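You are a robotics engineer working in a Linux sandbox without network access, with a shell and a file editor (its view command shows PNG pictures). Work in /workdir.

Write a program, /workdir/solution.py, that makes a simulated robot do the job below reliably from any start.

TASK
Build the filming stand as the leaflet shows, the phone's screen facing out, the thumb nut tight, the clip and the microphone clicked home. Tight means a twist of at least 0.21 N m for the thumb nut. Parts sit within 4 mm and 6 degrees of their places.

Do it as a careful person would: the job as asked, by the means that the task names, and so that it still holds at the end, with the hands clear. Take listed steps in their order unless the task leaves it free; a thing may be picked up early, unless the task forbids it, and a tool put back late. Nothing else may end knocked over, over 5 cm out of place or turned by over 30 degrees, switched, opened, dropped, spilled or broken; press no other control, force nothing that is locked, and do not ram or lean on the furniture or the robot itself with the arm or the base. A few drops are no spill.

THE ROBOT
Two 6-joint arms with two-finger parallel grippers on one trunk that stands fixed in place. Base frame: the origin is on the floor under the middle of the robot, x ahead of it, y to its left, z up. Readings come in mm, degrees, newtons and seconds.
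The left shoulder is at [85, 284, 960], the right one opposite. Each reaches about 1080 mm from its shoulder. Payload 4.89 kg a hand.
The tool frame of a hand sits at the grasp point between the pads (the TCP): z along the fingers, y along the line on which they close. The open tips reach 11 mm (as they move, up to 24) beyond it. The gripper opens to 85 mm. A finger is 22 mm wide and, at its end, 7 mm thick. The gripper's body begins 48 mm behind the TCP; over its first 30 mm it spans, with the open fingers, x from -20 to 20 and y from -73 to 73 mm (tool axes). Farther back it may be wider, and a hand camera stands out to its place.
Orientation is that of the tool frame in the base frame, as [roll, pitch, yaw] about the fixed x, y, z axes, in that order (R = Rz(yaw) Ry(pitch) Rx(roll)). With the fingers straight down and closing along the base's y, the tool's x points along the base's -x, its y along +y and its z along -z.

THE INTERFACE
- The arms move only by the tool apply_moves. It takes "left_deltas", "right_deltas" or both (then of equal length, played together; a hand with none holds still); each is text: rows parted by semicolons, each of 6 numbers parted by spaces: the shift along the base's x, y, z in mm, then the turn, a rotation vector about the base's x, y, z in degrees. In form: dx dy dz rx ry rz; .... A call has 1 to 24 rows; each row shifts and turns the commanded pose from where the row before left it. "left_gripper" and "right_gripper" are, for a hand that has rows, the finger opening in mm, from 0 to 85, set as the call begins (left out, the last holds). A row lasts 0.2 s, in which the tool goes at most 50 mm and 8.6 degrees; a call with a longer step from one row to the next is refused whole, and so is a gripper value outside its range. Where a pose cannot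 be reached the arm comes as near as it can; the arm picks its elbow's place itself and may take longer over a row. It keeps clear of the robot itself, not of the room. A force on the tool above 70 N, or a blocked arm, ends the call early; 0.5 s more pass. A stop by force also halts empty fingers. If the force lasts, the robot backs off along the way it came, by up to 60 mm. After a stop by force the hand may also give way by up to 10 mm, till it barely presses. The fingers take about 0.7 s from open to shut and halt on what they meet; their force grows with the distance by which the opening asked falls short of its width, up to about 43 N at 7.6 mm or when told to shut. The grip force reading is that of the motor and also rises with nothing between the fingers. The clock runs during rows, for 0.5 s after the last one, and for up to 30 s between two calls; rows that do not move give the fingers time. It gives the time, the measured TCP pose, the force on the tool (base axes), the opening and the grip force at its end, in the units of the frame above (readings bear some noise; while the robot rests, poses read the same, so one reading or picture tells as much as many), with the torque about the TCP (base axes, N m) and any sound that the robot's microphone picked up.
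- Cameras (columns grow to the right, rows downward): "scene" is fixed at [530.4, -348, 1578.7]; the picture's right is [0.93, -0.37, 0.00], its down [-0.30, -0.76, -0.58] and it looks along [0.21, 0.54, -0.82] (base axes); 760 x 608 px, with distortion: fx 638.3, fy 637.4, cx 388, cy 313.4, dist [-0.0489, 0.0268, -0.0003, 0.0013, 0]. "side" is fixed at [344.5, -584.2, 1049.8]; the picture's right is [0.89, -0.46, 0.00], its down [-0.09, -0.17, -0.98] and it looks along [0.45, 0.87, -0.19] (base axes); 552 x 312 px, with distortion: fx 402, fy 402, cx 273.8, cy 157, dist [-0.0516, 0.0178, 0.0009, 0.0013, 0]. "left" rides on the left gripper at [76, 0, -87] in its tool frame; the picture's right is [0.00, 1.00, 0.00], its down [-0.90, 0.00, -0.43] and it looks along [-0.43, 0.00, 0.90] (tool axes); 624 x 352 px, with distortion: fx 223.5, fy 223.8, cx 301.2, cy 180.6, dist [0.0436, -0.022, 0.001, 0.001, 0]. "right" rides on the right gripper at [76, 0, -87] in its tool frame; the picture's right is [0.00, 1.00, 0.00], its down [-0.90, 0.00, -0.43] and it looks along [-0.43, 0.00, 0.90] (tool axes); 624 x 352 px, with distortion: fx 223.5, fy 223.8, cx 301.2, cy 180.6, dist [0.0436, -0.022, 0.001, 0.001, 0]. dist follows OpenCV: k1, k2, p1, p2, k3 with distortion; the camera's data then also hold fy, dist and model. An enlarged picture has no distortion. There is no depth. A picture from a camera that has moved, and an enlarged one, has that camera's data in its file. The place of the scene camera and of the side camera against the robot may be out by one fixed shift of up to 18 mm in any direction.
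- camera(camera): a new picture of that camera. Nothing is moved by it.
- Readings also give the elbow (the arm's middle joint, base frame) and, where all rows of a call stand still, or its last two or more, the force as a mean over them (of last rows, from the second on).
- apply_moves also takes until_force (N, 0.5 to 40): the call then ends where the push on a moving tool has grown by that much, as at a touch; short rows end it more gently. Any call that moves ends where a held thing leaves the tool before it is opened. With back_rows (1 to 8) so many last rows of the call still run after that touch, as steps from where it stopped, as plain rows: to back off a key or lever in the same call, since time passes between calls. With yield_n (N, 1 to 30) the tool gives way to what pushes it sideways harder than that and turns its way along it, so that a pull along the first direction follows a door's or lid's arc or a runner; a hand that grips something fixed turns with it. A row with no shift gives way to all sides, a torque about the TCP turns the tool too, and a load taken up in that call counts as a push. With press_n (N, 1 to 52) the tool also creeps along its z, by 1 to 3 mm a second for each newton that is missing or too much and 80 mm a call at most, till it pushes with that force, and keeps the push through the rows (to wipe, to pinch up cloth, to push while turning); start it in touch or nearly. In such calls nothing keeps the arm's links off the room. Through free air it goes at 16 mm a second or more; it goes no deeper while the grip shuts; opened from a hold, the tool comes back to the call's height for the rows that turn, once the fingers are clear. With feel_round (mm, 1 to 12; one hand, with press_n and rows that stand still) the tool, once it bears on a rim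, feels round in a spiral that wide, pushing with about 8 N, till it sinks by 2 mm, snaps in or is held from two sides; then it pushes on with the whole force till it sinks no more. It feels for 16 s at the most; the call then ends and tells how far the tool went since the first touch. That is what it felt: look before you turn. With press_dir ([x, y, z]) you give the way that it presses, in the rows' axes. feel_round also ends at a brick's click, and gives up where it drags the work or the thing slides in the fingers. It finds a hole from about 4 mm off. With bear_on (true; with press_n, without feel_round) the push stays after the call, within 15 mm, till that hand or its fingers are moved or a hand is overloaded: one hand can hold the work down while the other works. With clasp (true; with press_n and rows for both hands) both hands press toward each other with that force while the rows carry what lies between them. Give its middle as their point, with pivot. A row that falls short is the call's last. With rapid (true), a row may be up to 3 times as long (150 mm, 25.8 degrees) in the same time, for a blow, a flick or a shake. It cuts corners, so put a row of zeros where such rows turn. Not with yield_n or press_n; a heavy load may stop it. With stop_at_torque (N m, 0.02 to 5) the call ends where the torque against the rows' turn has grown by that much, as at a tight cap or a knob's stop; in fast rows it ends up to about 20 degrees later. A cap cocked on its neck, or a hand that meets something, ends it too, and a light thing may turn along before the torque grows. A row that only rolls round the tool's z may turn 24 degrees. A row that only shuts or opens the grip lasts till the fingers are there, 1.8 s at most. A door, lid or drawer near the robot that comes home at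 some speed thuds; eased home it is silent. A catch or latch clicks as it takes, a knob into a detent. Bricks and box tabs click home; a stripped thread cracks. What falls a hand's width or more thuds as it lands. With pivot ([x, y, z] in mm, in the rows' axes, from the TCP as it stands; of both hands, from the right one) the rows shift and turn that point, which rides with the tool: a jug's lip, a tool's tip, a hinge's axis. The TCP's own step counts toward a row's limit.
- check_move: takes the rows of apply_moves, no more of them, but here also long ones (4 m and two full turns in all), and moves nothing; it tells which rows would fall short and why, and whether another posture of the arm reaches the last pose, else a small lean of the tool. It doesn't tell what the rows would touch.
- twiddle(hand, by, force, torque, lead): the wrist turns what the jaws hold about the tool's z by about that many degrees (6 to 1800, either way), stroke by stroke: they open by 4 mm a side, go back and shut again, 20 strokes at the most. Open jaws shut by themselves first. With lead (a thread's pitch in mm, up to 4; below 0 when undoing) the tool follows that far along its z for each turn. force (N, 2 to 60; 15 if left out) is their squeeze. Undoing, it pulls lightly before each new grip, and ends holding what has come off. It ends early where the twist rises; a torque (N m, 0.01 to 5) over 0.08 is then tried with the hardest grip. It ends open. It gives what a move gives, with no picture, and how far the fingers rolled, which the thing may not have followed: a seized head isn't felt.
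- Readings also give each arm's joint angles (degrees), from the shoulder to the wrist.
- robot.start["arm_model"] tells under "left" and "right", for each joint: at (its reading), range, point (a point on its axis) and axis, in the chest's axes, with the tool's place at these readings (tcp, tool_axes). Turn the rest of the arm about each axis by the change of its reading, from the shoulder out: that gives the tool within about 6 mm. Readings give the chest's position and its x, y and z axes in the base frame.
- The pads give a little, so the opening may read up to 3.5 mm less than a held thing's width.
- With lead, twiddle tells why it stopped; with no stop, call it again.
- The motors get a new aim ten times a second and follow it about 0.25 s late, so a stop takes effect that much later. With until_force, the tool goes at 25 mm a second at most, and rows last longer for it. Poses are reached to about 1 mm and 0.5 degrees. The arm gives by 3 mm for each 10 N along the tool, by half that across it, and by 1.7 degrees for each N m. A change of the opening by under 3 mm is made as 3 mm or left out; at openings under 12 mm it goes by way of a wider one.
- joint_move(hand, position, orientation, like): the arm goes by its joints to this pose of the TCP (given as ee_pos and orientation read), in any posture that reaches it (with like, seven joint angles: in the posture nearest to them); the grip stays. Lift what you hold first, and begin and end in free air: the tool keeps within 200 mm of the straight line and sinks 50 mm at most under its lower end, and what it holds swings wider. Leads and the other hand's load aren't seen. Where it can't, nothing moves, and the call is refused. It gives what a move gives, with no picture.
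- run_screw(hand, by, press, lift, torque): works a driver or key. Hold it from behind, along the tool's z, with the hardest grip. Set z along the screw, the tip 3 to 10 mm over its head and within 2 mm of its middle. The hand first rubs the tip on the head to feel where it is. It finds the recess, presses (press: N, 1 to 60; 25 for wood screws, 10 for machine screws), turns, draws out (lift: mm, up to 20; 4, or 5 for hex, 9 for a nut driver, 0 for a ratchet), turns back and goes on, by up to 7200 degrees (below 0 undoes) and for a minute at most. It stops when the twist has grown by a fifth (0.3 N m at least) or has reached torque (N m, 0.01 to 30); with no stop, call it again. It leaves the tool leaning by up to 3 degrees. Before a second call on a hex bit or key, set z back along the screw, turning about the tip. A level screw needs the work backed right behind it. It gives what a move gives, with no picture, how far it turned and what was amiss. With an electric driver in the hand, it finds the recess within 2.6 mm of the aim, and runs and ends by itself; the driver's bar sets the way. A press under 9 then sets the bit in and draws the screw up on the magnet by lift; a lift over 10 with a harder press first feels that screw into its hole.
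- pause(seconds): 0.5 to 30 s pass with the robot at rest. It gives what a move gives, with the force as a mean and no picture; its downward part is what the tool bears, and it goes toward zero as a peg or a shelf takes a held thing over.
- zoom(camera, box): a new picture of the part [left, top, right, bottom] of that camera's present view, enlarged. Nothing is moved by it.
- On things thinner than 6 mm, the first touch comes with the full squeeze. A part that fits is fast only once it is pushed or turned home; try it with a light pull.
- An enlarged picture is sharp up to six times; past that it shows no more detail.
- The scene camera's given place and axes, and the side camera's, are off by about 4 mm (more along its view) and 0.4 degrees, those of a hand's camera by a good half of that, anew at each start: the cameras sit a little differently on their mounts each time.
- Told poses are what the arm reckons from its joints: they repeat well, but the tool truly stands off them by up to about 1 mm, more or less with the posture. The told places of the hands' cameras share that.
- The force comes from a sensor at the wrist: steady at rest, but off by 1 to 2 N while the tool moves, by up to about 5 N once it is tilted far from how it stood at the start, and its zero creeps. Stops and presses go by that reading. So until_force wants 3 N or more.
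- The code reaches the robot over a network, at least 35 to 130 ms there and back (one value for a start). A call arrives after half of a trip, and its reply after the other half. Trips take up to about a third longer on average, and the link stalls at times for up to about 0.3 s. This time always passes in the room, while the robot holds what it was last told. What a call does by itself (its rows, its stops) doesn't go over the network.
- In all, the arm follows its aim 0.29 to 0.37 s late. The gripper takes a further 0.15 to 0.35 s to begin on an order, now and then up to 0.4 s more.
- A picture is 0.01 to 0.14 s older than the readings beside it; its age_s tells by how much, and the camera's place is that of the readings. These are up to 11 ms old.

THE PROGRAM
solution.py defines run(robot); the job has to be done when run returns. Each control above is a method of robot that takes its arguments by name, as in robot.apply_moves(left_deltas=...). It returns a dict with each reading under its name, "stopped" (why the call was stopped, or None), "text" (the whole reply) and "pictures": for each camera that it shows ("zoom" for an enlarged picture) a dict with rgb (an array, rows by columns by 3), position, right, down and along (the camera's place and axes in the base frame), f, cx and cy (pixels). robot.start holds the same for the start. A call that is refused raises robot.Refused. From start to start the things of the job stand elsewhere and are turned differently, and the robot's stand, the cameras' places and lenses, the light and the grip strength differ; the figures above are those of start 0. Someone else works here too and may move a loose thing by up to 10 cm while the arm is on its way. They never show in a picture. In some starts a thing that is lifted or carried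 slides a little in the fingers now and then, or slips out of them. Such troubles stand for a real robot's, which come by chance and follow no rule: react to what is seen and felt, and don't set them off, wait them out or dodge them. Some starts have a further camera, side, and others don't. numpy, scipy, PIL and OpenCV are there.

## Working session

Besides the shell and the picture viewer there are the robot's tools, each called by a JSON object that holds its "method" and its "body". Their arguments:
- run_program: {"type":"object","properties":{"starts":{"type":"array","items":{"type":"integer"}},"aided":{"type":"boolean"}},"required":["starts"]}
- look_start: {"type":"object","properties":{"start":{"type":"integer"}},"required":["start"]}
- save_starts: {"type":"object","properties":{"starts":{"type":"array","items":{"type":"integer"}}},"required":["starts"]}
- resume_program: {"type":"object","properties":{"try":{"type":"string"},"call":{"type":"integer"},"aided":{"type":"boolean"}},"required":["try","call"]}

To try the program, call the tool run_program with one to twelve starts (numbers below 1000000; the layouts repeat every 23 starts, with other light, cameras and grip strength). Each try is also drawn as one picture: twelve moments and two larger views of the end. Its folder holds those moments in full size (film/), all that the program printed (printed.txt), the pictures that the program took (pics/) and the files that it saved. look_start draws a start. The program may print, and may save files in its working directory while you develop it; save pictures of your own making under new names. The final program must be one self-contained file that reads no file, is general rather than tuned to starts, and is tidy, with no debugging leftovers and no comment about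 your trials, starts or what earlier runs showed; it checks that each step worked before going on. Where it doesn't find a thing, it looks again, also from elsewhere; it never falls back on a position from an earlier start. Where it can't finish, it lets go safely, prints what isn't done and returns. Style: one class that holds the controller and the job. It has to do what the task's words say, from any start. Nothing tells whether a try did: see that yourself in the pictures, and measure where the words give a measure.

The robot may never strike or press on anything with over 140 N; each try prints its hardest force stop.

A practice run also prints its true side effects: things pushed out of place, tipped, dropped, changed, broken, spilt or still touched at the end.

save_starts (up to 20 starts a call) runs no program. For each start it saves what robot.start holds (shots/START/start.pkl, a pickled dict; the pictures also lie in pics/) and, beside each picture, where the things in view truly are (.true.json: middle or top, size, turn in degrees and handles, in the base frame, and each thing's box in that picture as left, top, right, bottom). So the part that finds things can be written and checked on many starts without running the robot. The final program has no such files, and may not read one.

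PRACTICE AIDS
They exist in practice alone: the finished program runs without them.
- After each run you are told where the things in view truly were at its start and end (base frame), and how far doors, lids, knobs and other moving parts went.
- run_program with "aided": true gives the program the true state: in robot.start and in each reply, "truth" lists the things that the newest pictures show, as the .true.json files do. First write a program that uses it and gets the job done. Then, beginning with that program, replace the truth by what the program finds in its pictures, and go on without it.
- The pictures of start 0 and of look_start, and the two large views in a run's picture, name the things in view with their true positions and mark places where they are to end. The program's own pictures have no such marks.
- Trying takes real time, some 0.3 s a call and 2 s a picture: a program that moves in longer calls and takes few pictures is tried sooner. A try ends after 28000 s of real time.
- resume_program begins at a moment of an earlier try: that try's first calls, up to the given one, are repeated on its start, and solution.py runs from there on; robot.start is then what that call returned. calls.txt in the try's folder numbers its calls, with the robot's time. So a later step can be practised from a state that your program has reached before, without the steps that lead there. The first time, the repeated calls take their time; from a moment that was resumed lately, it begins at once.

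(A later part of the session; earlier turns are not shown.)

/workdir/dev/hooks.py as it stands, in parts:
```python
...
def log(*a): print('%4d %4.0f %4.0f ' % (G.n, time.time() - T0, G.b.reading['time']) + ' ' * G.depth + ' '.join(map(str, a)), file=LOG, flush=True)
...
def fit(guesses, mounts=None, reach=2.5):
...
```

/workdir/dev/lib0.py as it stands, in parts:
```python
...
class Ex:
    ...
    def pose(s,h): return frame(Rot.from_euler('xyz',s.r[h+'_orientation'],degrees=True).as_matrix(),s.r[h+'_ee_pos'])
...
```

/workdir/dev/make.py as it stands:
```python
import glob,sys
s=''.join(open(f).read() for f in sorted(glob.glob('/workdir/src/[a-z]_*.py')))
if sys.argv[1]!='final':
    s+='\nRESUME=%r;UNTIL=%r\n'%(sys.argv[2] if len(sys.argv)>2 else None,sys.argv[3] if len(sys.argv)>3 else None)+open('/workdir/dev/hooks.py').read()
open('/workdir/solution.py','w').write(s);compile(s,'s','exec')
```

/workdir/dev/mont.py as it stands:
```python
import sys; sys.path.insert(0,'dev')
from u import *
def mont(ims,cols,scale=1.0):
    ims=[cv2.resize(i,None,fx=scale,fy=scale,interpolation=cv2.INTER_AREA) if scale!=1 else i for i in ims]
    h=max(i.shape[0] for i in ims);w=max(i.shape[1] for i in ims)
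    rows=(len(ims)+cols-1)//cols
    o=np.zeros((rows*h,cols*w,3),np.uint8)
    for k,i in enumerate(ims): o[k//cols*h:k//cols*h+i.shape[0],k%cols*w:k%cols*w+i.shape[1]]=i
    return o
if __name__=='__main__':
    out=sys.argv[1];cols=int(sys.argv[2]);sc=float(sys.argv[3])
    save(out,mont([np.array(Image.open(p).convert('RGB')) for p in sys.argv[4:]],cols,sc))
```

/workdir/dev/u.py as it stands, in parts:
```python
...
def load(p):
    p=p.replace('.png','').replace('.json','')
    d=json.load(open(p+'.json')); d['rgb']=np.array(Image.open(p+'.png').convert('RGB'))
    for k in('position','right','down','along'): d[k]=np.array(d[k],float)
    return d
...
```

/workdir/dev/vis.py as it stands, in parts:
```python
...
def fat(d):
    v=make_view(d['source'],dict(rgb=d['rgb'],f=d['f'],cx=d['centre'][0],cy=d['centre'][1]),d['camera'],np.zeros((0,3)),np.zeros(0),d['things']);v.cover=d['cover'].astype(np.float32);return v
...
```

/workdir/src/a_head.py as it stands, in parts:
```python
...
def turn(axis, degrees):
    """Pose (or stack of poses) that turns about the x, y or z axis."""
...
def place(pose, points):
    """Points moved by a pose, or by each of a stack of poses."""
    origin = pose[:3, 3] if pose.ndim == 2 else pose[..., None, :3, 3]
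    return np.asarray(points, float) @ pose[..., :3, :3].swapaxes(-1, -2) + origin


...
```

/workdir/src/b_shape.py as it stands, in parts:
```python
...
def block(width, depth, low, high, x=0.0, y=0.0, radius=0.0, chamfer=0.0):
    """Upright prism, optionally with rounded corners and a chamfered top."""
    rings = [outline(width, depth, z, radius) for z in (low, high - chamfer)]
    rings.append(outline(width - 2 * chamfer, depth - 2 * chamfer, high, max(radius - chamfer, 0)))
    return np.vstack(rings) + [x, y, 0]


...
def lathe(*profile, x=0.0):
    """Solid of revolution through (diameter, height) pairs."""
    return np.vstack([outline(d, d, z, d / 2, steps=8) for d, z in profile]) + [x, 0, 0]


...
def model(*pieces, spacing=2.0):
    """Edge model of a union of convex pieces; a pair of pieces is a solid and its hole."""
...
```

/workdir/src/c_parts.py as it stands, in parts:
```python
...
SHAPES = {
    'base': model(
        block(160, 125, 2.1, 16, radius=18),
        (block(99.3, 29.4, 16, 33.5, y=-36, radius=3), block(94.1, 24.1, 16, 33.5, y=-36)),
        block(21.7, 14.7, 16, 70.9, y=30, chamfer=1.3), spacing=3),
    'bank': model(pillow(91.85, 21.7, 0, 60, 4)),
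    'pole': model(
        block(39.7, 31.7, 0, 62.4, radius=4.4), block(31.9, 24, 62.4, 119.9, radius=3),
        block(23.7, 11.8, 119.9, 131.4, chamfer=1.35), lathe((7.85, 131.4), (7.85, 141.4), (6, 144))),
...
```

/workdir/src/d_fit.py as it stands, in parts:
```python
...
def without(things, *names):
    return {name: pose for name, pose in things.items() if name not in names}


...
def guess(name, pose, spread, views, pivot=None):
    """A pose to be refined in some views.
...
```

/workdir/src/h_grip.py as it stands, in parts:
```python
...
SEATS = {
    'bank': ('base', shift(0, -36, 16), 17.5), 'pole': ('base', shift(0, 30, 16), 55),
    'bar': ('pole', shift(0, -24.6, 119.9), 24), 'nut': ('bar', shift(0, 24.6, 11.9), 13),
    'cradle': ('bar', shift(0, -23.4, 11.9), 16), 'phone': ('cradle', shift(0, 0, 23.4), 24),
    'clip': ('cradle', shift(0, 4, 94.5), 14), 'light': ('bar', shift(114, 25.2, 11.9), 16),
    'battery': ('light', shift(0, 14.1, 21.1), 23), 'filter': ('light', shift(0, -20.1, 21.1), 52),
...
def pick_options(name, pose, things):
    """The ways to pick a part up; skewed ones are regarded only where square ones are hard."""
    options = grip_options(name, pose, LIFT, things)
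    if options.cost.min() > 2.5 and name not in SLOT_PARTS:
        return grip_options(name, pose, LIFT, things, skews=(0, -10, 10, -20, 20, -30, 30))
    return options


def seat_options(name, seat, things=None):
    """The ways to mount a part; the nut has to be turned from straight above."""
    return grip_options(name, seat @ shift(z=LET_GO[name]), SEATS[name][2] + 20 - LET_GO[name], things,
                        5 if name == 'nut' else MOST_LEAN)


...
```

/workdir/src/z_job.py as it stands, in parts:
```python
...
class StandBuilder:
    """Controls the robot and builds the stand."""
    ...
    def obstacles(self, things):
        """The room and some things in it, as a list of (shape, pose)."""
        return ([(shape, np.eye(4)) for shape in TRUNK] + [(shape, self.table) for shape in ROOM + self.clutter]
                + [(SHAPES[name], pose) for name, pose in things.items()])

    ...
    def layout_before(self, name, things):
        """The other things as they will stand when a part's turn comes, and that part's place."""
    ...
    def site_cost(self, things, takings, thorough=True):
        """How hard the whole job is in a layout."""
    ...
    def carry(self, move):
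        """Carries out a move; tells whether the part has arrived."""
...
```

```bash
cd /workdir; cut -c1-170 runs/018_start7/log.txt
```

```text
 330    1  634 bring filter
 330    1  634  carry <filter right #24 seat>
 336   10  645   fit1 filter lrs sup 0.56/200 [-0.5 -1.5  0.   0.9 -1.  -0.1]  err [-0.2 -2.2 -1.2] yaw 0.6 tilt 5.9/3
 338   12  645   check filter old 0.75 new 0.74 merit 0.65 d 1
 342   19  654    pick_up <filter right #24 seat> -> True F [0.3 0.1 0. ] w 2.7/40
 346   27  658   fit2 filter lrs sup 0.81/260 [-3.1 -0.  -2.5  0.1  2.   0.3]  err [-0.1  0.1  1.2] yaw 0.0 tilt 1.3/1
 346   27  658   fit2 light lrs sup 0.54/1386 [ 0.4  0.9 -0.4  0.1  0.2  0.3]  err [-0.5  0.3  1.3] yaw 0.5 tilt 0.6/0
 351   36  663   fit3 filter lrs sup 0.84/267 [-0.1  0.   0.1 -0.   0.  -0.1]  err [ 0.4 -0.7  1.4] yaw -0.4 tilt 0.6/1
 351   36  663   fit3 light lrsr sup 0.55/1799 [-0.4  0.3 -0.1  0.2  0.   0. ]  err [-0.2 -0.   1.3] yaw 0.5 tilt 0.6/0
 353   47  670    lower -> 8.07 F [-1.2 -0.1  3. ] w 2.7/40
 358   57  673   fit4 filter lrs sup 0.55/259 [ 0.8 -0.3  0.3  0.3 -0.2  0.9]  err [0.6 0.8 0.9] yaw 0.4 tilt 0.2/3
 358   57  673   fit4 light lrs sup 0.57/1440 [ 0.2  1.7 -0.1 -0.1  0.   1. ]  err [0.4 0.3 1.2] yaw 0.5 tilt 0.3/0
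 358   57  673    offset filter -> [ 0.6 -2.   0.4  0.4 -0.3 -0.1] 
 358   57  673 bring mic
 358   58  673  carry <mic right #17 seat>
 364   69  686   fit5 mic lrs sup 0.69/449 [-0.1 -0.4  0.6 -0.  -0.6  0. ]  err [0.8 0.3 0.3] yaw 0.0 tilt 94.9/95
 366   71  686   check mic old 0.58 new 0.59 merit 0.65 d 1
 370   78  696    pick_up <mic right #17 seat> -> True F [ 1.6 -1.4 -1.7] w 18.0/44
 373   85  702   fit6 mic lr sup 0.61/326 [ 0.1  0.  -0.4  0.   0.3  0. ]  err [ 0.3 -0.8  1.2] yaw -0.0 tilt 0.3/0
 373   85  702   fit6 bar lr sup 0.80/139 [-0.   0.5  0.1 -0.2  0.3  0.4]  err [-0.3 -1.   0.9] yaw -0.3 tilt 0.5/0
 378   93  706   fit7 mic lrs sup 0.64/391 [ 0.3  0.   0.1 -0.  -0.3  0. ]  err [0.5 0.3 1.1] yaw 0.0 tilt 0.9/1
 378   93  706   fit7 bar lrsr sup 0.74/360 [-0.2 -0.6  0.1 -0.2  0.   0.2]  err [-0.1 -0.9  1.1] yaw -0.1 tilt 0.5/0
 385  106  714   >> apply_moves follow stopped in row 15 (right hand): touch; the commanded pose now lies on the row's line, as far along as the tool got
 385  106  718    lower -> 1.15 F [-0.4 -0.3  2.4] w 18.0/46
 390  117  723   >> apply_moves nudge heard: snap
 390  117  724   ease [ 5.1 -3.1 16.4] h -1.3
 396  125  730   fit8 mic lr sup 0.67/407 [-0.1 -0.   0.7  0.  -0.3 -1.4]  err [-0.3 -0.5  2.5] yaw -0.0 tilt 0.2/0
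 396  125  730   fit8 bar lr sup 0.84/186 [-0.6  0.  -0.2  0.  -0.4 -0. ]  err [ 0.5 -1.   1.7] yaw -0.1 tilt 0.0/0
 396  125  730    offset mic -> [ 0.5 -0.1  0.9 -0.   0.1 -1.4] 
 396  125  730 bring foam
 396  125  730  carry <foam right #25 seat>
 402  133  741   fit9 foam lrs sup 0.71/271 [-0.7 -0.1  0.1 -0.   0.  -1.3]  err [0.7 0.  0.5] yaw 0.0 tilt 0.0/0
 404  134  741   check foam old 0.78 new 0.77 merit 0.69 d 1
 409  141  751    pick_up <foam right #25 seat> -> True F [-0.8  2.3  1.6] w 30.4/1
 413  148  756   fit10 foam lrs sup 0.43/159 [-0.1 -0.  -1.3  0.5 -0.5  0. ]  err [-0.1 -0.8  1.4] yaw 0.0 tilt 0.9/0
 413  148  756   fit10 mic lrs sup 0.62/424 [-0.2  0.5 -1.   0.  -0.5  0.1]  err [-1.2 -0.7  1.7] yaw 0.0 tilt 0.0/0
 418  154  760   fit11 foam lrs sup 0.42/157 [ 0.2 -0.4  0.1  0.1  1.1  0. ]  err [-0.4 -0.8  0.9] yaw -0.0 tilt 0.9/1
 418  154  760   fit11 mic lrsr sup 0.59/644 [-0.4 -2.1  0.1 -0.  -0.1  0.1]  err [-0.2  1.1  1.8] yaw -0.0 tilt 0.0/0
 423  165  766   >> apply_moves follow stopped in row 10 (right hand): touch; the commanded pose now lies on the row's line, as far along as the tool got
 423  165  768    lower -> 17.89 F [-1.7 -0.1 -1.4] w 31.6/5
 424  171  768   >> apply_moves follow stopped in row 6 (right hand): the held thing left the tool; the commanded pose is now the measured one
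 424  171  770    lower -> 2.69 F [-1.1 -1.4 -0.1] w 31.6/6
 425  176  770   >> apply_moves follow stopped in row 6 (right hand): touch; the commanded pose now lies on the row's line, as far along as the tool got
 425  176  772   FAIL insert <foam right #25 seat> -> False 
 425  176  772   FAIL put_on <foam right #25 seat> -> False 
 430  182  776   fit12 foam lrs sup 0.79/276 [-0.9  0.6 -0.1  0.1  0.2  0.4]  err [ 0.4 -0.1  1.3] yaw 0.0 tilt 0.0/0
 430  182  776   fit12 mic lrs sup 0.64/230 [-1.3  0.3 -0.   0.1  0.1  0.1]  err [ 0.9 -0.1  0.7] yaw 0.0 tilt 0.0/0
 430  182  776    offset foam -> [ 0.4  0.3 -0.1  0.   0.2  0.2] 
 431  183  776 VERDICT bank 1 pole 1 bar 0 nut 1 cradle 1 phone 1 clip 1 light 2 battery 2 filter 0 mic 2 foam 1
```

```bash
cd /workdir; python dev/make.py dev
```

```text
(no output)
```

{"method": "run_program", "body": {"starts": [0,1,2,3], "aided": true}}

```text
start 0: the program ran to its end; ended at 943 s after 543 calls; force stops 0; side effects: none; picture: runs/019_start0/film.png
truly, at the start (base frame, mm): filming stand base middle [780.0, 81.0, 775.0], turned 95.0 degrees; power bank middle [698.0, -100.0, 770.0], turned -146.0 degrees; stand pole middle [850.0, 466.0, 812.0], turned 47.0 degrees; cross bar middle [775.0, 233.0, 757.0], turned 4.0 degrees; phone cradle middle [897.0, 12.0, 794.0], turned 97.0 degrees; phone middle [800.0, -157.0, 781.0], turned -81.0 degrees; video light middle [825.0, 355.0, 777.0], turned 71.0 degrees; light battery middle [672.0, 562.0, 768.0], turned -156.0 degrees; warm filter middle [838.0, -151.0, 777.0], turned -81.0 degrees; foam windscreen middle [663.0, 131.0, 763.0], turned -74.0 degrees; thumb nut middle [959.0, 35.0, 748.0], turned -56.0 degrees; phone clip middle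 [671.0, 17.0, 748.0], turned -40.0 degrees; microphone middle [945.0, 347.0, 752.0], turned 53.0 degrees; cheese waffle middle [714.0, -311.0, 789.0]; cheese waffle middle [714.0, -377.0, 789.0]; door lever middle [289.0, 672.0, 1021.0], turned to -0.0 degrees (shut 0.0, open 40.0)
truly, at the end (base frame, mm): filming stand base middle [769.0, 92.0, 775.0], turned 95.0 degrees; power bank middle [806.0, 95.0, 786.0], turned -85.0 degrees; stand pole middle [739.0, 90.0, 828.0], turned 95.0 degrees; cross bar middle [764.0, 92.0, 893.0], turned 95.0 degrees; phone cradle middle [788.0, 94.0, 942.0], turned 95.0 degrees; phone middle [788.0, 95.0, 947.0], turned 95.0 degrees; video light middle [728.0, 203.0, 925.0], turned 95.0 degrees; light battery middle [714.0, 202.0, 938.0], turned 95.0 degrees; warm filter middle [749.0, 205.0, 941.0], turned -85.0 degrees; foam windscreen middle [750.0, -24.0, 966.0], turned -9.0 degrees; thumb nut middle [740.0, 90.0, 897.0], turned -18.0 degrees; phone clip middle [784.0, 94.0, 991.0], turned 96.0 degrees; microphone middle [749.0, -23.0, 931.0], turned 169.0 degrees; door lever middle [289.0, 672.0, 1021.0], turned to -0.0 degrees (shut 0.0, open 40.0)
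truly, parts that move: door lever turns from 0 (shut) to 40 (open) degrees: -0 at the start, -0 to -0 on the way, -0 at the end
mounted 12 calls 543 real 1054 cpu 134

start 1: the program ran to its end; ended at 886 s after 519 calls; force stops 0; side effects: none; picture: runs/019_start1/film.png
truly, at the start (base frame, mm): filming stand base middle [816.0, 95.0, 775.0], turned 149.0 degrees; power bank middle [883.0, -67.0, 770.0], turned -59.0 degrees; stand pole middle [775.0, 335.0, 812.0], turned -6.0 degrees; cross bar middle [795.0, 245.0, 757.0], turned 0.0 degrees; phone cradle middle [965.0, -90.0, 794.0], turned 98.0 degrees; phone middle [755.0, -133.0, 781.0], turned -81.0 degrees; video light middle [785.0, 504.0, 777.0], turned 72.0 degrees; light battery middle [917.0, 429.0, 768.0], turned -72.0 degrees; warm filter middle [793.0, -127.0, 777.0], turned -81.0 degrees; foam windscreen middle [703.0, 346.0, 763.0], turned 16.0 degrees; thumb nut middle [1005.0, 101.0, 748.0], turned 13.0 degrees; phone clip middle [654.0, 17.0, 748.0], turned -163.0 degrees; microphone middle [967.0, 365.0, 752.0], turned -175.0 degrees; door lever middle [289.0, 672.0, 1021.0], turned to -0.0 degrees (shut 0.0, open 40.0); cheese waffle middle [714.0, -377.0, 789.0]; sausage patty middle [730.0, -507.0, 759.0], turned -90.0 degrees
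truly, at the end (base frame, mm): filming stand base middle [816.0, 95.0, 775.0], turned 149.0 degrees; power bank middle [835.0, 125.0, 786.0], turned -31.0 degrees; stand pole middle [801.0, 69.0, 828.0], turned -31.0 degrees; cross bar middle [813.0, 91.0, 893.0], turned 149.0 degrees; phone cradle middle [826.0, 111.0, 942.0], turned 149.0 degrees; phone middle [826.0, 111.0, 947.0], turned 149.0 degrees; video light middle [702.0, 127.0, 925.0], turned 149.0 degrees; light battery middle [695.0, 116.0, 938.0], turned -31.0 degrees; warm filter middle [712.0, 145.0, 941.0], turned 149.0 degrees; foam windscreen middle [898.0, 10.0, 966.0], turned -143.0 degrees; thumb nut middle [801.0, 70.0, 897.0], turned -123.0 degrees; phone clip middle [823.0, 108.0, 991.0], turned 150.0 degrees; microphone middle [898.0, 11.0, 931.0], turned -136.0 degrees; door lever middle [289.0, 672.0, 1021.0], turned to -0.0 degrees (shut 0.0, open 40.0)
truly, parts that move: door lever turns from 0 (shut) to 40 (open) degrees: -0 at the start, -0 to -0 on the way, -0 at the end
mounted 12 calls 519 real 1022 cpu 117

start 2: the program ran to its end; ended at 838 s after 487 calls; force stops 0; side effects: none; picture: runs/019_start2/film.png
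truly, at the start (base frame, mm): filming stand base middle [606.0, -618.0, 775.0], turned -54.0 degrees; power bank middle [240.0, -689.0, 770.0], turned -164.0 degrees; stand pole middle [812.0, -227.0, 812.0], turned 75.0 degrees; cross bar middle [648.0, -419.0, 757.0], turned -46.0 degrees; phone cradle middle [523.0, -813.0, 794.0], turned -159.0 degrees; phone middle [398.0, -666.0, 781.0], turned -153.0 degrees; video light middle [762.0, -361.0, 777.0], turned -126.0 degrees; light battery middle [466.0, -531.0, 768.0], turned 144.0 degrees; warm filter middle [416.0, -700.0, 777.0], turned -153.0 degrees; foam windscreen middle [824.0, -476.0, 763.0], turned 179.0 degrees; thumb nut middle [309.0, -603.0, 748.0], turned -167.0 degrees; phone clip middle [678.0, -309.0, 748.0], turned 0.0 degrees; microphone middle [504.0, -445.0, 752.0], turned -85.0 degrees; door lever middle [609.0, 200.0, 1021.0], turned to -0.0 degrees (shut 0.0, open 40.0); cheese waffle middle [214.0, -796.0, 789.0]; green plate middle [318.0, -948.0, 749.0], turned -135.0 degrees
truly, at the end (base frame, mm): filming stand base middle [606.0, -618.0, 775.0], turned -54.0 degrees; power bank middle [577.0, -639.0, 786.0], turned 126.0 degrees; stand pole middle [630.0, -600.0, 828.0], turned -54.0 degrees; cross bar middle [610.0, -615.0, 893.0], turned -54.0 degrees; phone cradle middle [591.0, -630.0, 942.0], turned -53.0 degrees; phone middle [591.0, -630.0, 947.0], turned -54.0 degrees; video light middle [699.0, -691.0, 925.0], turned -54.0 degrees; light battery middle [709.0, -683.0, 938.0], turned -54.0 degrees; warm filter middle [682.0, -704.0, 940.0], turned -54.0 degrees; foam windscreen middle [562.0, -509.0, 966.0], turned -46.0 degrees; thumb nut middle [629.0, -601.0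, 897.0], turned 50.0 degrees; phone clip middle [594.0, -628.0, 991.0], turned -53.0 degrees; microphone middle [562.0, -509.0, 931.0], turned 7.0 degrees; door middle [404.0, 404.0, 999.0], turned to 0.0 degrees (shut 0.0, open 100.0); door lever middle [609.0, 200.0, 1021.0], turned to -0.0 degrees (shut 0.0, open 40.0); slotted wooden rest middle [407.0, -684.0, 751.0], turned -153.0 degrees
truly, parts that move: door lever turns from 0 (shut) to 40 (open) degrees: -0 at the start, -0 to -0 on the way, -0 at the end; door turns from 0 (shut) to 100 (open) degrees: 0 at the start, 0 to 0 on the way, 0 at the end
mounted 12 calls 487 real 975 cpu 127

start 3: the program ran to its end; ended at 606 s after 303 calls; force stops 0; side effects: none; picture: runs/019_start3/film.png
truly, at the start (base frame, mm): filming stand base middle [827.0, 43.0, 775.0], turned 69.0 degrees; power bank middle [738.0, -211.0, 770.0], turned -120.0 degrees; stand pole middle [1015.0, 283.0, 812.0], turned 17.0 degrees; cross bar middle [862.0, 198.0, 757.0], turned 1.0 degrees; phone cradle middle [963.0, 5.0, 794.0], turned -92.0 degrees; phone middle [835.0, -160.0, 781.0], turned -87.0 degrees; video light middle [811.0, 302.0, 777.0], turned -134.0 degrees; light battery middle [937.0, 497.0, 768.0], turned 79.0 degrees; warm filter middle [874.0, -158.0, 777.0], turned -87.0 degrees; foam windscreen middle [714.0, 467.0, 763.0], turned -10.0 degrees; thumb nut middle [1016.0, -89.0, 748.0], turned 179.0 degrees; phone clip middle [683.0, -36.0, 748.0], turned 128.0 degrees; microphone middle [894.0, 415.0, 752.0], turned -136.0 degrees; door lever middle [339.0, 622.0, 1021.0], turned to -0.0 degrees (shut 0.0, open 40.0); slotted wooden rest middle [855.0, -159.0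, 751.0], turned -87.0 degrees; cheese waffle middle [764.0, -361.0, 789.0]
truly, at the end (base frame, mm): filming stand base middle [827.0, 43.0, 775.0], turned 69.0 degrees; power bank middle [861.0, 31.0, 786.0], turned -111.0 degrees; stand pole middle [799.0, 54.0, 828.0], turned -110.0 degrees; cross bar middle [822.0, 45.0, 893.0], turned 70.0 degrees; phone cradle middle [844.0, 38.0, 942.0], turned 70.0 degrees; phone middle [835.0, -160.0, 781.0], turned -87.0 degrees; video light middle [811.0, 302.0, 777.0], turned -134.0 degrees; light battery middle [726.0, 322.0, 768.0], turned 30.0 degrees; warm filter middle [874.0, -158.0, 777.0], turned -87.0 degrees; foam windscreen middle [714.0, 467.0, 763.0], turned -10.0 degrees; thumb nut middle [799.0, 54.0, 896.0], turned 171.0 degrees; phone clip middle [683.0, -36.0, 748.0], turned 128.0 degrees; microphone middle [894.0, 415.0, 752.0], turned -136.0 degrees; door lever middle [339.0, 622.0, 1021.0], turned to -0.0 degrees (shut 0.0, open 40.0); cheese waffle middle [764.0, -427.0, 789.0]; cheese waffle middle [764.0, -361.0, 789.0]
truly, parts that move: door lever turns from 0 (shut) to 40 (open) degrees: -0 at the start, -0 to -0 on the way, -0 at the end
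Stopped: the phone is out of reach. Not mounted: phone, clip, light, battery, filter, mic, foam
mounted 5 calls 303 real 652 cpu 85
```

```bash
cd /workdir; cat > dev/odd.sh <<'EOF'
#!/bin/bash
# anomalies of runs
for d in "$@"; do for r in runs/$d*; do echo "== $r"; grep -E "FAIL|RIVAL|WRONG|look_for|search|put_back|press_down|again|VERDICT|Error|left the|heard: [^s]|move_base|choose_site -> \[|carry.*\[|sup 0\.[0-3]|blocked|above 70" $r/log.txt | sed -e 's/; the commanded pose.*//' -e 's/apply_moves //' | cut -c1-150; done; done
EOF
chmod +x dev/odd.sh; dev/odd.sh 019 020 021 022
```

```text
== runs/019_start0
  33  108   25 WRONG leaflet err [-22.8  -0.8   0.2] yaw -0.5 tilt 30.3/0
  33  120   25  choose_site -> [2] 
  33  120   25 move_base [769.2  90.6 740. ] 
  33  120   25  carry <base left #13 [769.2  90.6]>
 119  260  175   fit9 pole lrs sup 0.60/493 [-4.6 -0.1 -0.5 -0.8  2.7 -0.1] RIVAL err [ 0.1  0.1 -0.7] yaw -0.4 tilt 3.0/3
 131  279  192 carry <nut left #21 [921.7 427.7]>
 421  854  761   look_for filter [ 840.1 -150.8  744.3]
 431  863  769    search42 filter 0.73 (array([ 839.3, -151.2,  745.5]), 'err [ 0.  -0.4 -0.6] yaw 0.4 tilt 2.3/3') [838.0, -151.0, 777.0]
 431  863  769   FAIL locate right -> False 
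 431  863  769   FAIL pick_up <filter right #21 seat> -> False 
 431  863  769  FAIL carry -> False 
 525 1025  918   fit52 foam lr sup 0.50/134 [ 0.8  0.2  2.6 -1.2 -0.9  0.5] RIVAL err [-0.4  0.5  0.4] yaw 0.0 tilt 1.1/1
 543 1054  943 VERDICT bank 1 pole 1 bar 1 nut 1 cradle 1 phone 2 clip 2 light 1 battery 1 filter 1 mic 2 foam 1
== runs/019_start1
  32  108   20 WRONG leaflet err [-15.2   1.1  -0.2] yaw -0.1 tilt 29.4/0
 103  229  145 carry <nut left #29 [871.5 191. ]>
 406  823  722   fit42 light lrs sup 0.32/1522 [-0.2  1.6 -0.2  0.2  0.1 -0.2]  err [1.  1.9 1.2] yaw 0.2 tilt 14.8/0
 459  920  797   press_down <mic left #32 seat>
 519 1022  886 VERDICT bank 1 pole 1 bar 1 nut 1 cradle 1 phone 1 clip 1 light 1 battery 1 filter 1 mic 1 foam 1
== runs/019_start2
  33  108   24 WRONG leaflet err [-8.8 11.4 -0.1] yaw -0.0 tilt 31.4/0
  33  108   24 WRONG light err [-6.4 -7.9 -0.2] yaw -0.3 tilt 0.0/0
 279  638  550   fit29 light lrs sup 0.30/1757 [ 1.1 -0.   0.   0.  -0.  -0.1]  err [-5.3 -7.9 -0.2] yaw -0.4 tilt 0.0/0
 281  640  550   look_for light [ 755.5 -368.9  740.2]
 291  665  559    search30 light 0.55 (array([ 761.9, -360.6,  740. ]), 'err [-0.1  0.4 -0.4] yaw -0.6 tilt 0.0/0') [762.0, -361.0, 777.0]
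 291  665  559   FAIL locate right -> False 
 291  665  559   FAIL pick_up <light right #8 seat> -> False 
 291  665  559  FAIL carry -> False 
 364  786  674   look_for filter [ 416.8 -701.5  744.4]
 374  796  684    search40 filter 0.59 (array([ 416.1, -700.4,  745.3]), 'err [-0.3  0.7 -0.8] yaw 0.2 tilt 2.3/3') [416.0, -700.0, 777.0]
 374  796  684   FAIL locate right -> False 
 374  796  684   FAIL pick_up <filter right #24 seat> -> False 
 374  796  684  FAIL carry -> False 
 405  849  721   fit44 light lrs sup 0.36/1117 [-0.7  0.9 -0.1 -0.1  0.3 -0.6]  err [-1.   0.5 -0.5] yaw -2.3 tilt 14.2/0
 459  932  796   >> grip stopped in row 4 (right hand): the held thing left the tool
 487  975  838 VERDICT bank 0 pole 0 bar 0 nut 2 cradle 1 phone 2 clip 2 light 2 battery 2 filter 1 mic 2 foam 2
== runs/019_start3
  93  211  132   fit7 pole lrs sup 0.63/553 [ 1.2  0.2  4.8 -0.1  1.1  0.1] RIVAL err [-0.1  1.  -5.9] yaw -0.6 tilt 1.1/1
 105  231  149 carry <nut right #29 [707.2  53.4]>
 133  266  191 carry <cradle left #40 [ 734.4 -204.9]>
 165  307  240 carry <battery left #127 [726.1 321.8]>
 303  652  606 VERDICT bank 1 pole 0 bar 0 nut 0 cradle 1 phone 257 clip 298 light 206 battery 251 filter 352 mic 518 foam 559
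== runs/020*
== runs/021*
== runs/022*grep: runs/020*/log.txt: No such file or directory
grep: runs/021*/log.txt: No such file or directory
grep: runs/022*/log.txt: No such file or directory
```

```bash
cd /workdir; grep -n "fit[6-9] \|fit10 " runs/019_start3/log.txt | cut -c1-150; grep -A22 "bring filter" runs/019_start1/log.txt | cut -c1-150 | sed -e 's/; the commanded pose.*//';  grep -A22 "bring mic" runs/019_start1/log.txt | sed -e 's/; the commanded pose.*//'| cut -c1-150 | tail -n 17; cat > dev/st.py <<'EOF'
import sys,cv2,numpy as np
ims=[]
for a in sys.argv[1:]:
    r,n=a.split(':');ims+=[cv2.imread(f'/workdir/runs/{r}/fit{int(k):03d}.jpg') for k in n.split(',')]
w=max(i.shape[1] for i in ims)
cv2.imwrite('/workdir/dev/o.png',np.vstack([np.pad(x,((0,0),(0,w-x.shape[1]),(0,0))) for x in ims]))
EOF
python dev/st.py 019_start3:7 019_start1:42 019_start2:29
```

```text
22:  88  205  128   fit6 pole lrs sup 0.58/537 [ 1.5  0.1  0.4 -0.  -1.5  0.1]  err [ 0.5  1.6 -0.9] yaw -0.4 tilt 1.4/0
23:  88  205  128   fit6 base lrs sup 0.68/810 [-0.   0.5 -0.2 -0.   0.1  0. ]  err [-0.3  0.7  1.4] yaw 0.3 tilt 0.1/0
24:  93  211  132   fit7 pole lrs sup 0.63/553 [ 1.2  0.2  4.8 -0.1  1.1  0.1] RIVAL err [-0.1  1.  -5.9] yaw -0.6 tilt 1.1/1
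25:  93  211  132   fit7 base lrsl sup 0.69/921 [ 0.4 -0.1 -0.1  0.1 -0.1  0.1]  err [0.  1.  1.2] yaw 0.4 tilt 0.1/0
27: 105  228  149   fit8 pole lrs sup 0.55/1133 [-0.2 -0.2  0.  -0.   0.  -0.3]  err [ 0.1  0.3 -0.2] yaw 0.1 tilt 0.1/0
28: 105  228  149   fit8 base lrs sup 0.73/739 [-0.4 -0.1  0.1 -0.  -0.   0. ]  err [-0.   0.6  1.3] yaw 0.4 tilt 0.1/0
31: 111  239  161  fit9 nut lrs sup 0.70/354 [ 0.6  0.8  0.   0.  -0.  -0.4]  err [0.1 0.8 0.1] yaw -0.0 tilt 0.0/0
35: 126  256  180   fit10 nut lrs sup 0.71/304 [-0.5  0.1  0.9 -0.1  0.  -0. ]  err [ 0.3  0.5 -0. ] yaw 0.0 tilt 0.1/0
 379  768  681 bring filter
 379  768  681  carry <filter right #22 seat>
 384  778  693   fit39 filter lr sup 0.64/211 [ 0.6 -2.5  0.  -0.4 -0.1 -0.1]  err [ 0.3 -1.9 -1.5] yaw -0.5 tilt 2.8/3
 385  778  693   check filter old 0.41 new 0.46 merit 0.39 d 5
 389  786  701    pick_up <filter right #22 seat> -> True F [-0.3 -1.5 -0.1] w 2.8/35
 394  797  707   fit40 filter lrs sup 0.78/227 [-2.8 -0.  -2.1 -0.2 -0.9  0.2]  err [0.1 0.8 0.8] yaw -0.3 tilt 1.3/1
 394  797  707   fit40 light lrs sup 0.50/1214 [-0.1  0.3 -0.1  0.3  0.1  0. ]  err [0.4 0.6 1.2] yaw 0.0 tilt 3.0/0
 399  805  711   fit41 filter lrs sup 0.83/236 [-0.  -0.1 -0.1 -0.1  0.2  0.1]  err [0.2 0.8 1.1] yaw 0.2 tilt 0.5/1
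 399  805  711   fit41 light lrsr sup 0.46/1951 [-0.4 -0.   0.2  0.   0.2 -0.2]  err [0.7 0.9 1.4] yaw 0.1 tilt 6.6/0
 401  814  718    lower -> 6.76 F [-1.2  0.4  2.6] w 2.8/35
 406  823  722   fit42 filter lrs sup 0.80/166 [ 0.9  1.9  1.   2.2  0.7 -1.1]  err [ 0.6 -0.2  0.6] yaw -0.7 tilt 15.0/1
 406  823  722   fit42 light lrs sup 0.32/1522 [-0.2  1.6 -0.2  0.2  0.1 -0.2]  err [1.  1.9 1.2] yaw 0.2 tilt 14.8/0
 406  824  722    offset filter -> [ 0.7  0.9  0.8  1.9  0.7 -0.9] 
 406  824  722 bring mic
 406  824  722  carry <mic left #32 seat>
 413  838  738   fit43 mic lrs sup 0.64/445 [ 0.1 -0.9  0.3  0.  -0.2 -0. ]  err [-0.9 -0.2 -0.1] yaw -0.0 tilt 94.5/95
 415  839  738   check mic old 0.53 new 0.53 merit 0.53 d 1
 424  850  753    pick_up <mic left #32 seat> -> True F [-2.6 -1.1  1.5] w 18.0/39
 428  860  761   fit44 mic lr sup 0.65/195 [-1.1 -0.   1.1 -0.1 -0.1 -0.3]  err [-0.5 -0.2  0.2] yaw 0.0 tilt 0.8/1
 428  860  761   fit44 bar lr sup 0.80/234 [ 1.1 -0.3 -0.2 -0.3  0.4  0.7]  err [-1.1 -0.7  0.2] yaw 0.6 tilt 0.4/0
 432  865  765   fit45 mic lr sup 0.65/179 [ 0.7 -0.  -0.6 -0.   0.  -0.2]  err [-0.5 -0.7  0.4] yaw -0.0 tilt 0.3/0
 432  865  765   fit45 bar lrl sup 0.77/219 [-0.1 -0.2 -0.2 -0.1 -0.   0.1]  err [-1.  -0.6  0.1] yaw 0.7 tilt 0.6/0
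 437  876  771   >> apply_moves follow stopped in row 15 (left hand): touch
 428  860  761   fit44 bar lr sup 0.80/234 [ 1.1 -0.3 -0.2 -0.3  0.4  0.7]  err [-1.1 -0.7  0.2] yaw 0.6 tilt 0.4/0
 432  865  765   fit45 mic lr sup 0.65/179 [ 0.7 -0.  -0.6 -0.   0.  -0.2]  err [-0.5 -0.7  0.4] yaw -0.0 tilt 0.3/0
 432  865  765   fit45 bar lrl sup 0.77/219 [-0.1 -0.2 -0.2 -0.1 -0.   0.1]  err [-1.  -0.6  0.1] yaw 0.7 tilt 0.6/0
 437  876  771   >> apply_moves follow stopped in row 15 (left hand): touch
 437  876  774    lower -> 1.41 F [-0.5 -0.3  2. ] w 18.0/39
 451  908  789   ease [ 8.3 -5.9 26.7] h -6.1
 454  914  793   ease [-0.3 -0.8  5.4] h -5.3
 459  920  797   fit46 mic lr sup 0.61/423 [-0.2  0.1  1.7  0.3 -0.1 -1.6]  err [-0.9  0.7  0.1] yaw 0.0 tilt 1.2/0
 459  920  797   fit46 bar lr sup 0.79/269 [-0.3  0.2 -0.2 -0.3 -0.  -0.8]  err [0.2 0.1 0.1] yaw -0.0 tilt 1.2/0
 459  920  797    offset mic -> [ 0.2 -0.1  1.8  0.6 -0.1 -0.8] 
 459  920  797   press_down <mic left #32 seat>
 474  952  817    >> apply_moves nudge heard: snap
 474  952  818    ease [11.  -6.5 34.5] 
 479  961  823   fit47 mic r sup 0.62/200 [ 0.2 -0.2  0.4  1.2  0.5  1.1]  err [-0.2  2.  -0.2] yaw -0.0 tilt 1.8/0
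 479  961  823   fit47 bar r sup 0.81/192 [-0.2 -0.4  0.  -0.1 -0.2 -0. ]  err [-0.6 -0.4  0.4] yaw 0.7 tilt 1.1/0
 479  961  823    offset mic -> [0.5 0.2 0.4 1.3 0.7 1.1] 
 479  961  823 bring foam
```

View /workdir/dev/o.png

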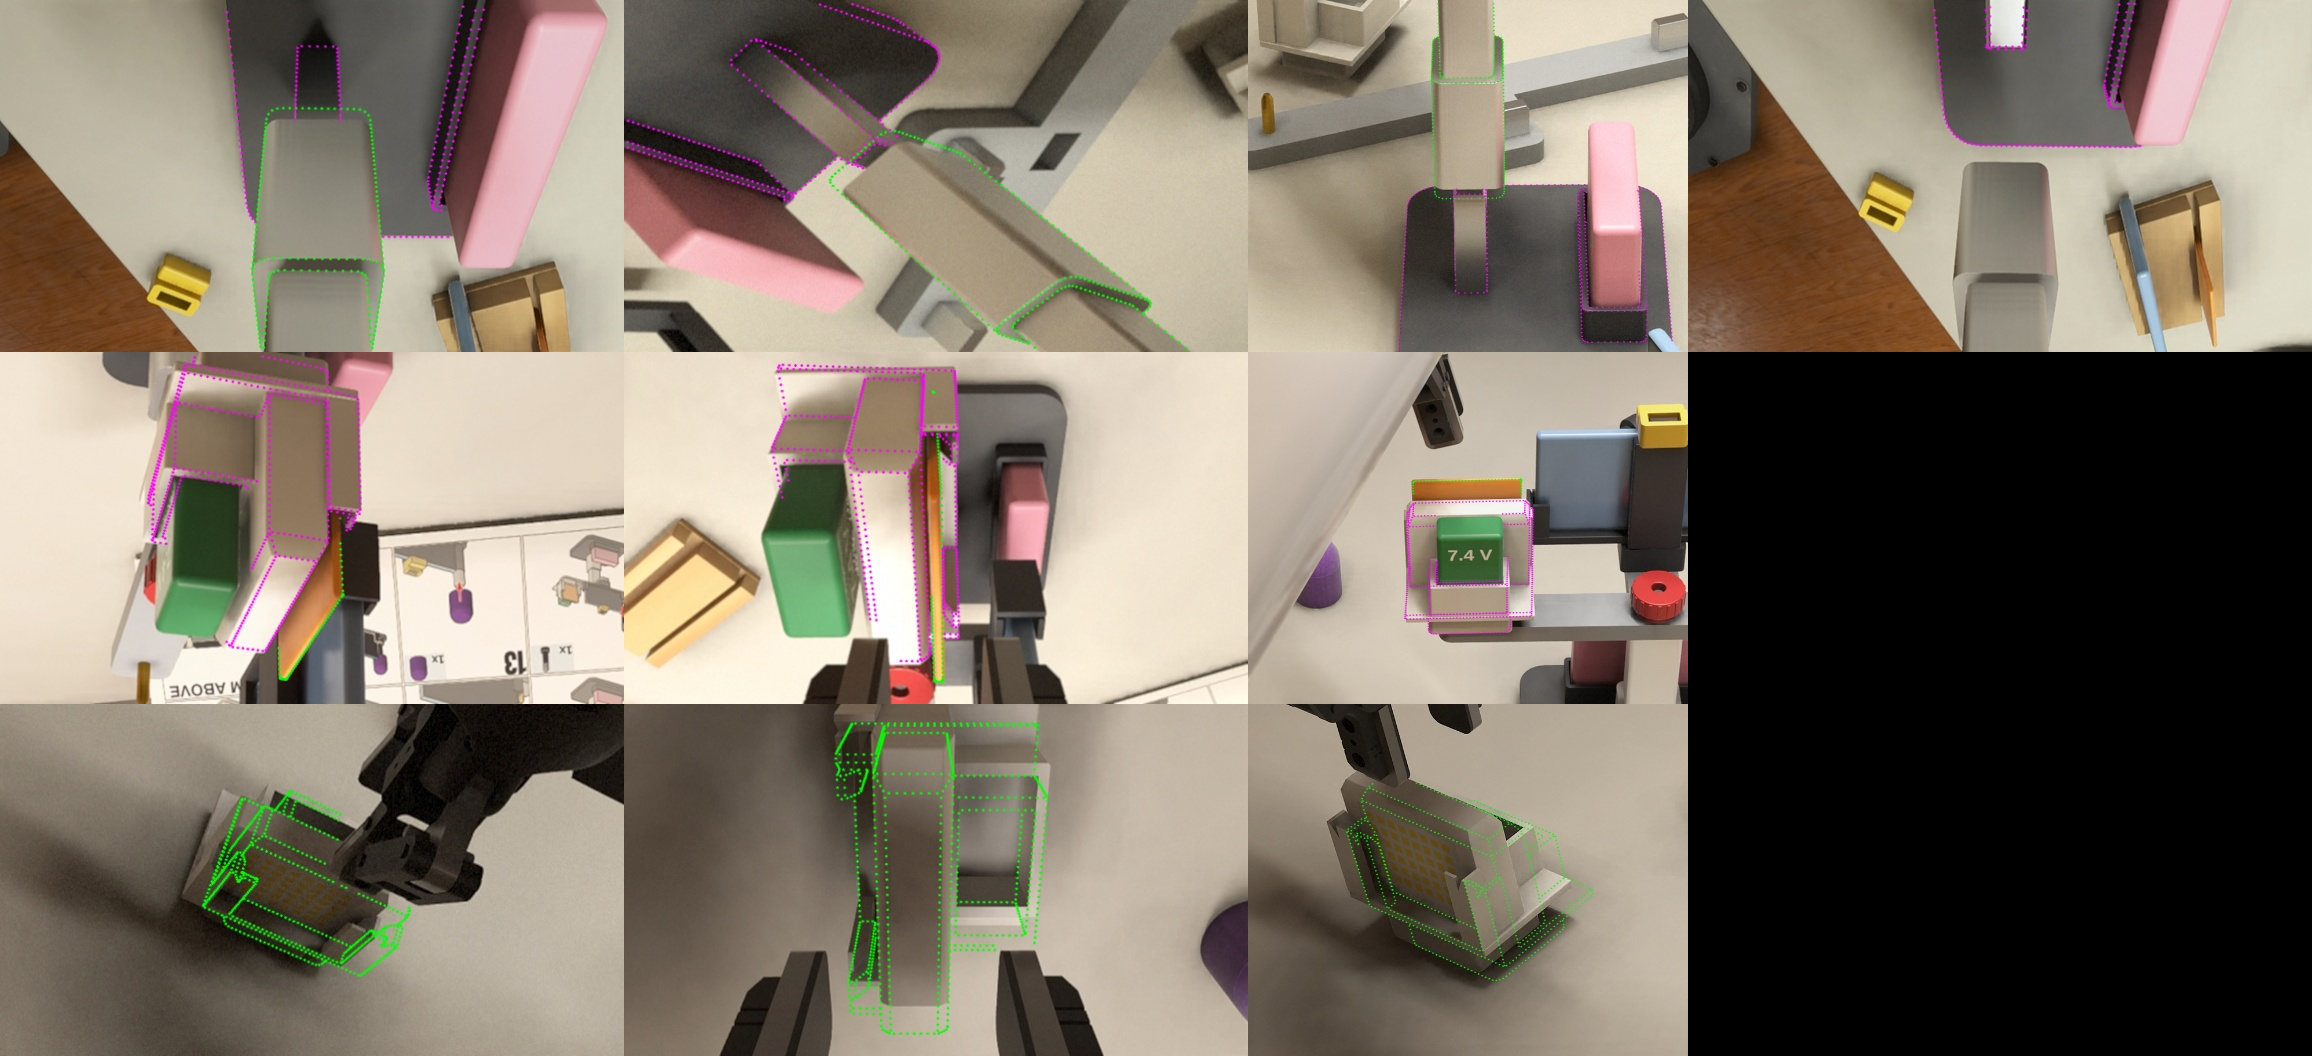

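```bash
cd /workdir; head -n 8 runs/019_start3/log.txt | cut -c1-250; tail -n 12 runs/019_start3/log.txt | cut -c1-150; cat >> dev/vis.py <<'EOF'
def load_state(path):
    b=StandBuilder.__new__(StandBuilder);b.__dict__.update(pickle.load(open(glob.glob('/workdir/runs/'+path)[0],'rb')));return b
def load_fit(path):
    d=pickle.load(open(path,'rb'));V=[fat(v) for v in d['views']]
    for v,w in zip(V,d['views']): v.white=w['white']
    d['views']=V;return d
def guesses_of(d): return [guess(g['name'],g['pose'],g['spread'],[d['views'][i] for i in g['views']],g['pivot']) for g in d['guesses']]
EOF
cat > dev/t11.py <<'EOF'
from vis import *
D=[load_fit(f) for f in sorted(glob.glob('/workdir/runs/019_*/fit0[01]*.pkl'))]
D=[d for d in D if any(g['name']=='pole' for g in d['guesses'])]
print(len(D))
def mk(a=62.4,w=39.7,d=31.7,w2=31.9,d2=24,r=4.4,r2=3): return model(block(w, d, 0, a, radius=r), block(w2, d2, a, 119.9, radius=r2),block(23.7, 11.8, 119.9, 131.4, chamfer=1.35), lathe((7.85, 131.4), (7.85, 141.4), (6, 144)))
def score(**k):
    SHAPES['pole']=mk(**k);S=[]
    for d in D:
        G=guesses_of(d);fit(G,d['mounts'],d['reach']);S+=[g.support for g in G if g.name=='pole']
    return np.mean(S)
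for a in (56,57,57.5,58,58.5,59,60,62.4): print(a,round(score(a=a),3))
EOF
cd dev; OMP_NUM_THREADS=1 python t11.py
```

```text
  32  100   19 stock leaflet 0.70 base 0.66 bar 0.55 rest 0.42 phone 0.54 filter 0.51 bank 0.53 cradle 0.52 battery 0.67 foam 0.77 nut 0.65 clip 0.57 mic 0.57 light 0.55 pole 0.49
  32  103   19  choose_site -> None 
  32  103   19 bring bank
  32  104   19  carry <bank right #23 seat>
  38  130   57   fit1 bank lrs sup 0.78/361 [ 0.8 -0.4 -0.  -0.  -0.  -0.4]  err [ 1.1 -0.3 -0. ] yaw 0.2 tilt 0.1/0
  40  131   57   check bank old 0.69 new 0.69 merit 0.53 d 0
  47  141   70    pick_up <bank right #23 seat> -> True F [-1.7 -0.5 -1.2] w 22.0/46
  51  148   73   fit2 bank lrs sup 0.78/292 [-0.7  0.1 -0.   0.4  0.  -0. ]  err [ 0.  -0.1  0.4] yaw 0.5 tilt 0.2/0
 286  623  578   fit24 cradle lrs sup 0.63/1325 [ 0.5  0.1 -0.5  0.1  0.4  0.1]  err [-0.2  0.4  0.4] yaw -0.3 tilt 0.7/1
 286  623  578   fit24 bar lrs sup 0.57/776 [ 0.1 -1.  -0.1  0.2 -0.   0.6]  err [-0.2  0.3  0.2] yaw 0.5 tilt 0.1/0
 291  631  583   fit25 cradle lrs sup 0.57/1348 [ 0.   0.1 -0.1 -0.   0.   0. ]  err [ 0.3 -0.2 -0. ] yaw -0.3 tilt 0.2/0
 291  631  583   fit25 bar lrsr sup 0.53/887 [0.2 0.  0.1 0.1 0.1 0. ]  err [-0.1  0.5  0.4] yaw 0.5 tilt 0.2/0
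 293  638  586   >> apply_moves follow stopped in row 13 (right hand): touch; the commanded pose now lies on the row's line, as far along as the tool 
 293  638  589    lower -> 0.41 F [ 0.2 -0.1  0.7] w 8.4/46
 298  643  593   fit26 cradle lrs sup 0.57/1808 [ 0.1  0.   0.5 -0.3  0.   0.2]  err [-0.1 -0.5  0.8] yaw -0.4 tilt 0.0/0
 298  643  593   fit26 bar lrs sup 0.60/624 [-0.  -0.1 -0.3  0.3 -0.   0.2]  err [-0.   0.4  0.2] yaw -0.4 tilt 0.5/0
 298  643  593    offset cradle -> [ 0.2  0.1  0.8 -0.6  0.1  0. ] 
 298  643  593 bring phone
 298  643  593  face_phone
 303  652  606 VERDICT bank 1 pole 0 bar 0 nut 0 cradle 1 phone 257 clip 298 light 206 battery 251 filter 352 mic 518 foam 559
28
56 0.637
57 0.683
57.5 0.664
58 0.637
58.5 0.612
59 0.608
60 0.592
62.4 0.58
```

```bash
cd /workdir; sed -i 's/block(39.7, 31.7, 0, 62.4, radius=4.4), block(31.9, 24, 62.4, 119.9, radius=3)/block(39.7, 31.7, 0, 57, radius=4.4), block(31.9, 24, 57, 119.9, radius=3)/' src/c_parts.py
cat > dev/t12.py <<'EOF'
from vis import *
b=load_state('019_start3/state_bank*')
takings = {name: pick_options(name, b.things[name], b.obstacles(without(b.things, name))).cost for name in SEATS}
print(b.site_cost(b.things,takings))
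for st in ('bank','phone'):
  b=load_state(f'019_start3/state_{st}*')
  for name in SEATS:
    if name in b.mounted: continue
    later,seat=b.layout_before(name,b.things)
    s=seat_options(name,seat,later);t=pick_options(name,b.things[name],later)
    print(st,name,'seat %.1f take %.1f both %.1f'%(s.cost.min(),t.cost.min(),(s.cost+t.cost).min()), 'flip %.1f'%(pick_options(name,b.things[name]@turn('z',180),later).cost+s.cost).min() if name=='phone' else '')
  print(b.things['phone'].round(2), [ (place(b.table,c.middle).round(),c.half.round()) for c in b.clutter])
EOF
cd dev; OMP_NUM_THREADS=1 python t12.py
```

```text
8.813841740881363
bank bank seat 0.1 take 0.0 both 0.4 
bank pole seat 0.0 take 0.5 both 1.0 
bank bar seat 0.1 take 0.0 both 0.1 
bank nut seat 0.0 take 2.2 both inf 
bank cradle seat 0.3 take 1.9 both inf 
bank phone seat 1.3 take 0.2 both 1.6 flip inf
bank clip seat 1.0 take 0.1 both 1.2 
bank light seat 0.0 take 0.0 both 0.0 
bank battery seat 0.5 take 1.2 both inf 
bank filter seat 1.6 take 0.2 both 3.2 
bank mic seat 0.0 take 0.6 both 2.0 
bank foam seat 0.1 take 0.5 both 1.2 
[[  -0.06   -1.      0.01  835.28]
 [   1.     -0.06   -0.   -159.56]
 [   0.      0.01    1.    746.18]
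 [   0.      0.      0.      1.  ]] [(array([ 763., -410.,  816.]), array([90., 55., 76.])), (array([ 783., -535.,  774.]), array([35., 35., 34.])), (array([ 938., -410.,  816.]), array([100.,  80.,  76.]))]
phone phone seat 1.3 take 0.2 both 1.7 flip inf
phone clip seat 1.1 take 0.1 both 1.2 
phone light seat 0.0 take 0.0 both 0.0 
phone battery seat 0.5 take 0.0 both 0.5 
phone filter seat 1.6 take 0.2 both 3.2 
phone mic seat 0.0 take 0.6 both 2.0 
phone foam seat 0.1 take 0.5 both 1.1 
[[  -0.06   -1.      0.01  835.28]
 [   1.     -0.06   -0.   -159.56]
 [   0.      0.01    1.    746.18]
 [   0.      0.      0.      1.  ]] [(array([ 763., -410.,  816.]), array([90., 55., 76.])), (array([ 783., -535.,  774.]), array([35., 35., 34.])), (array([ 938., -410.,  816.]), array([100.,  80.,  76.]))]
```

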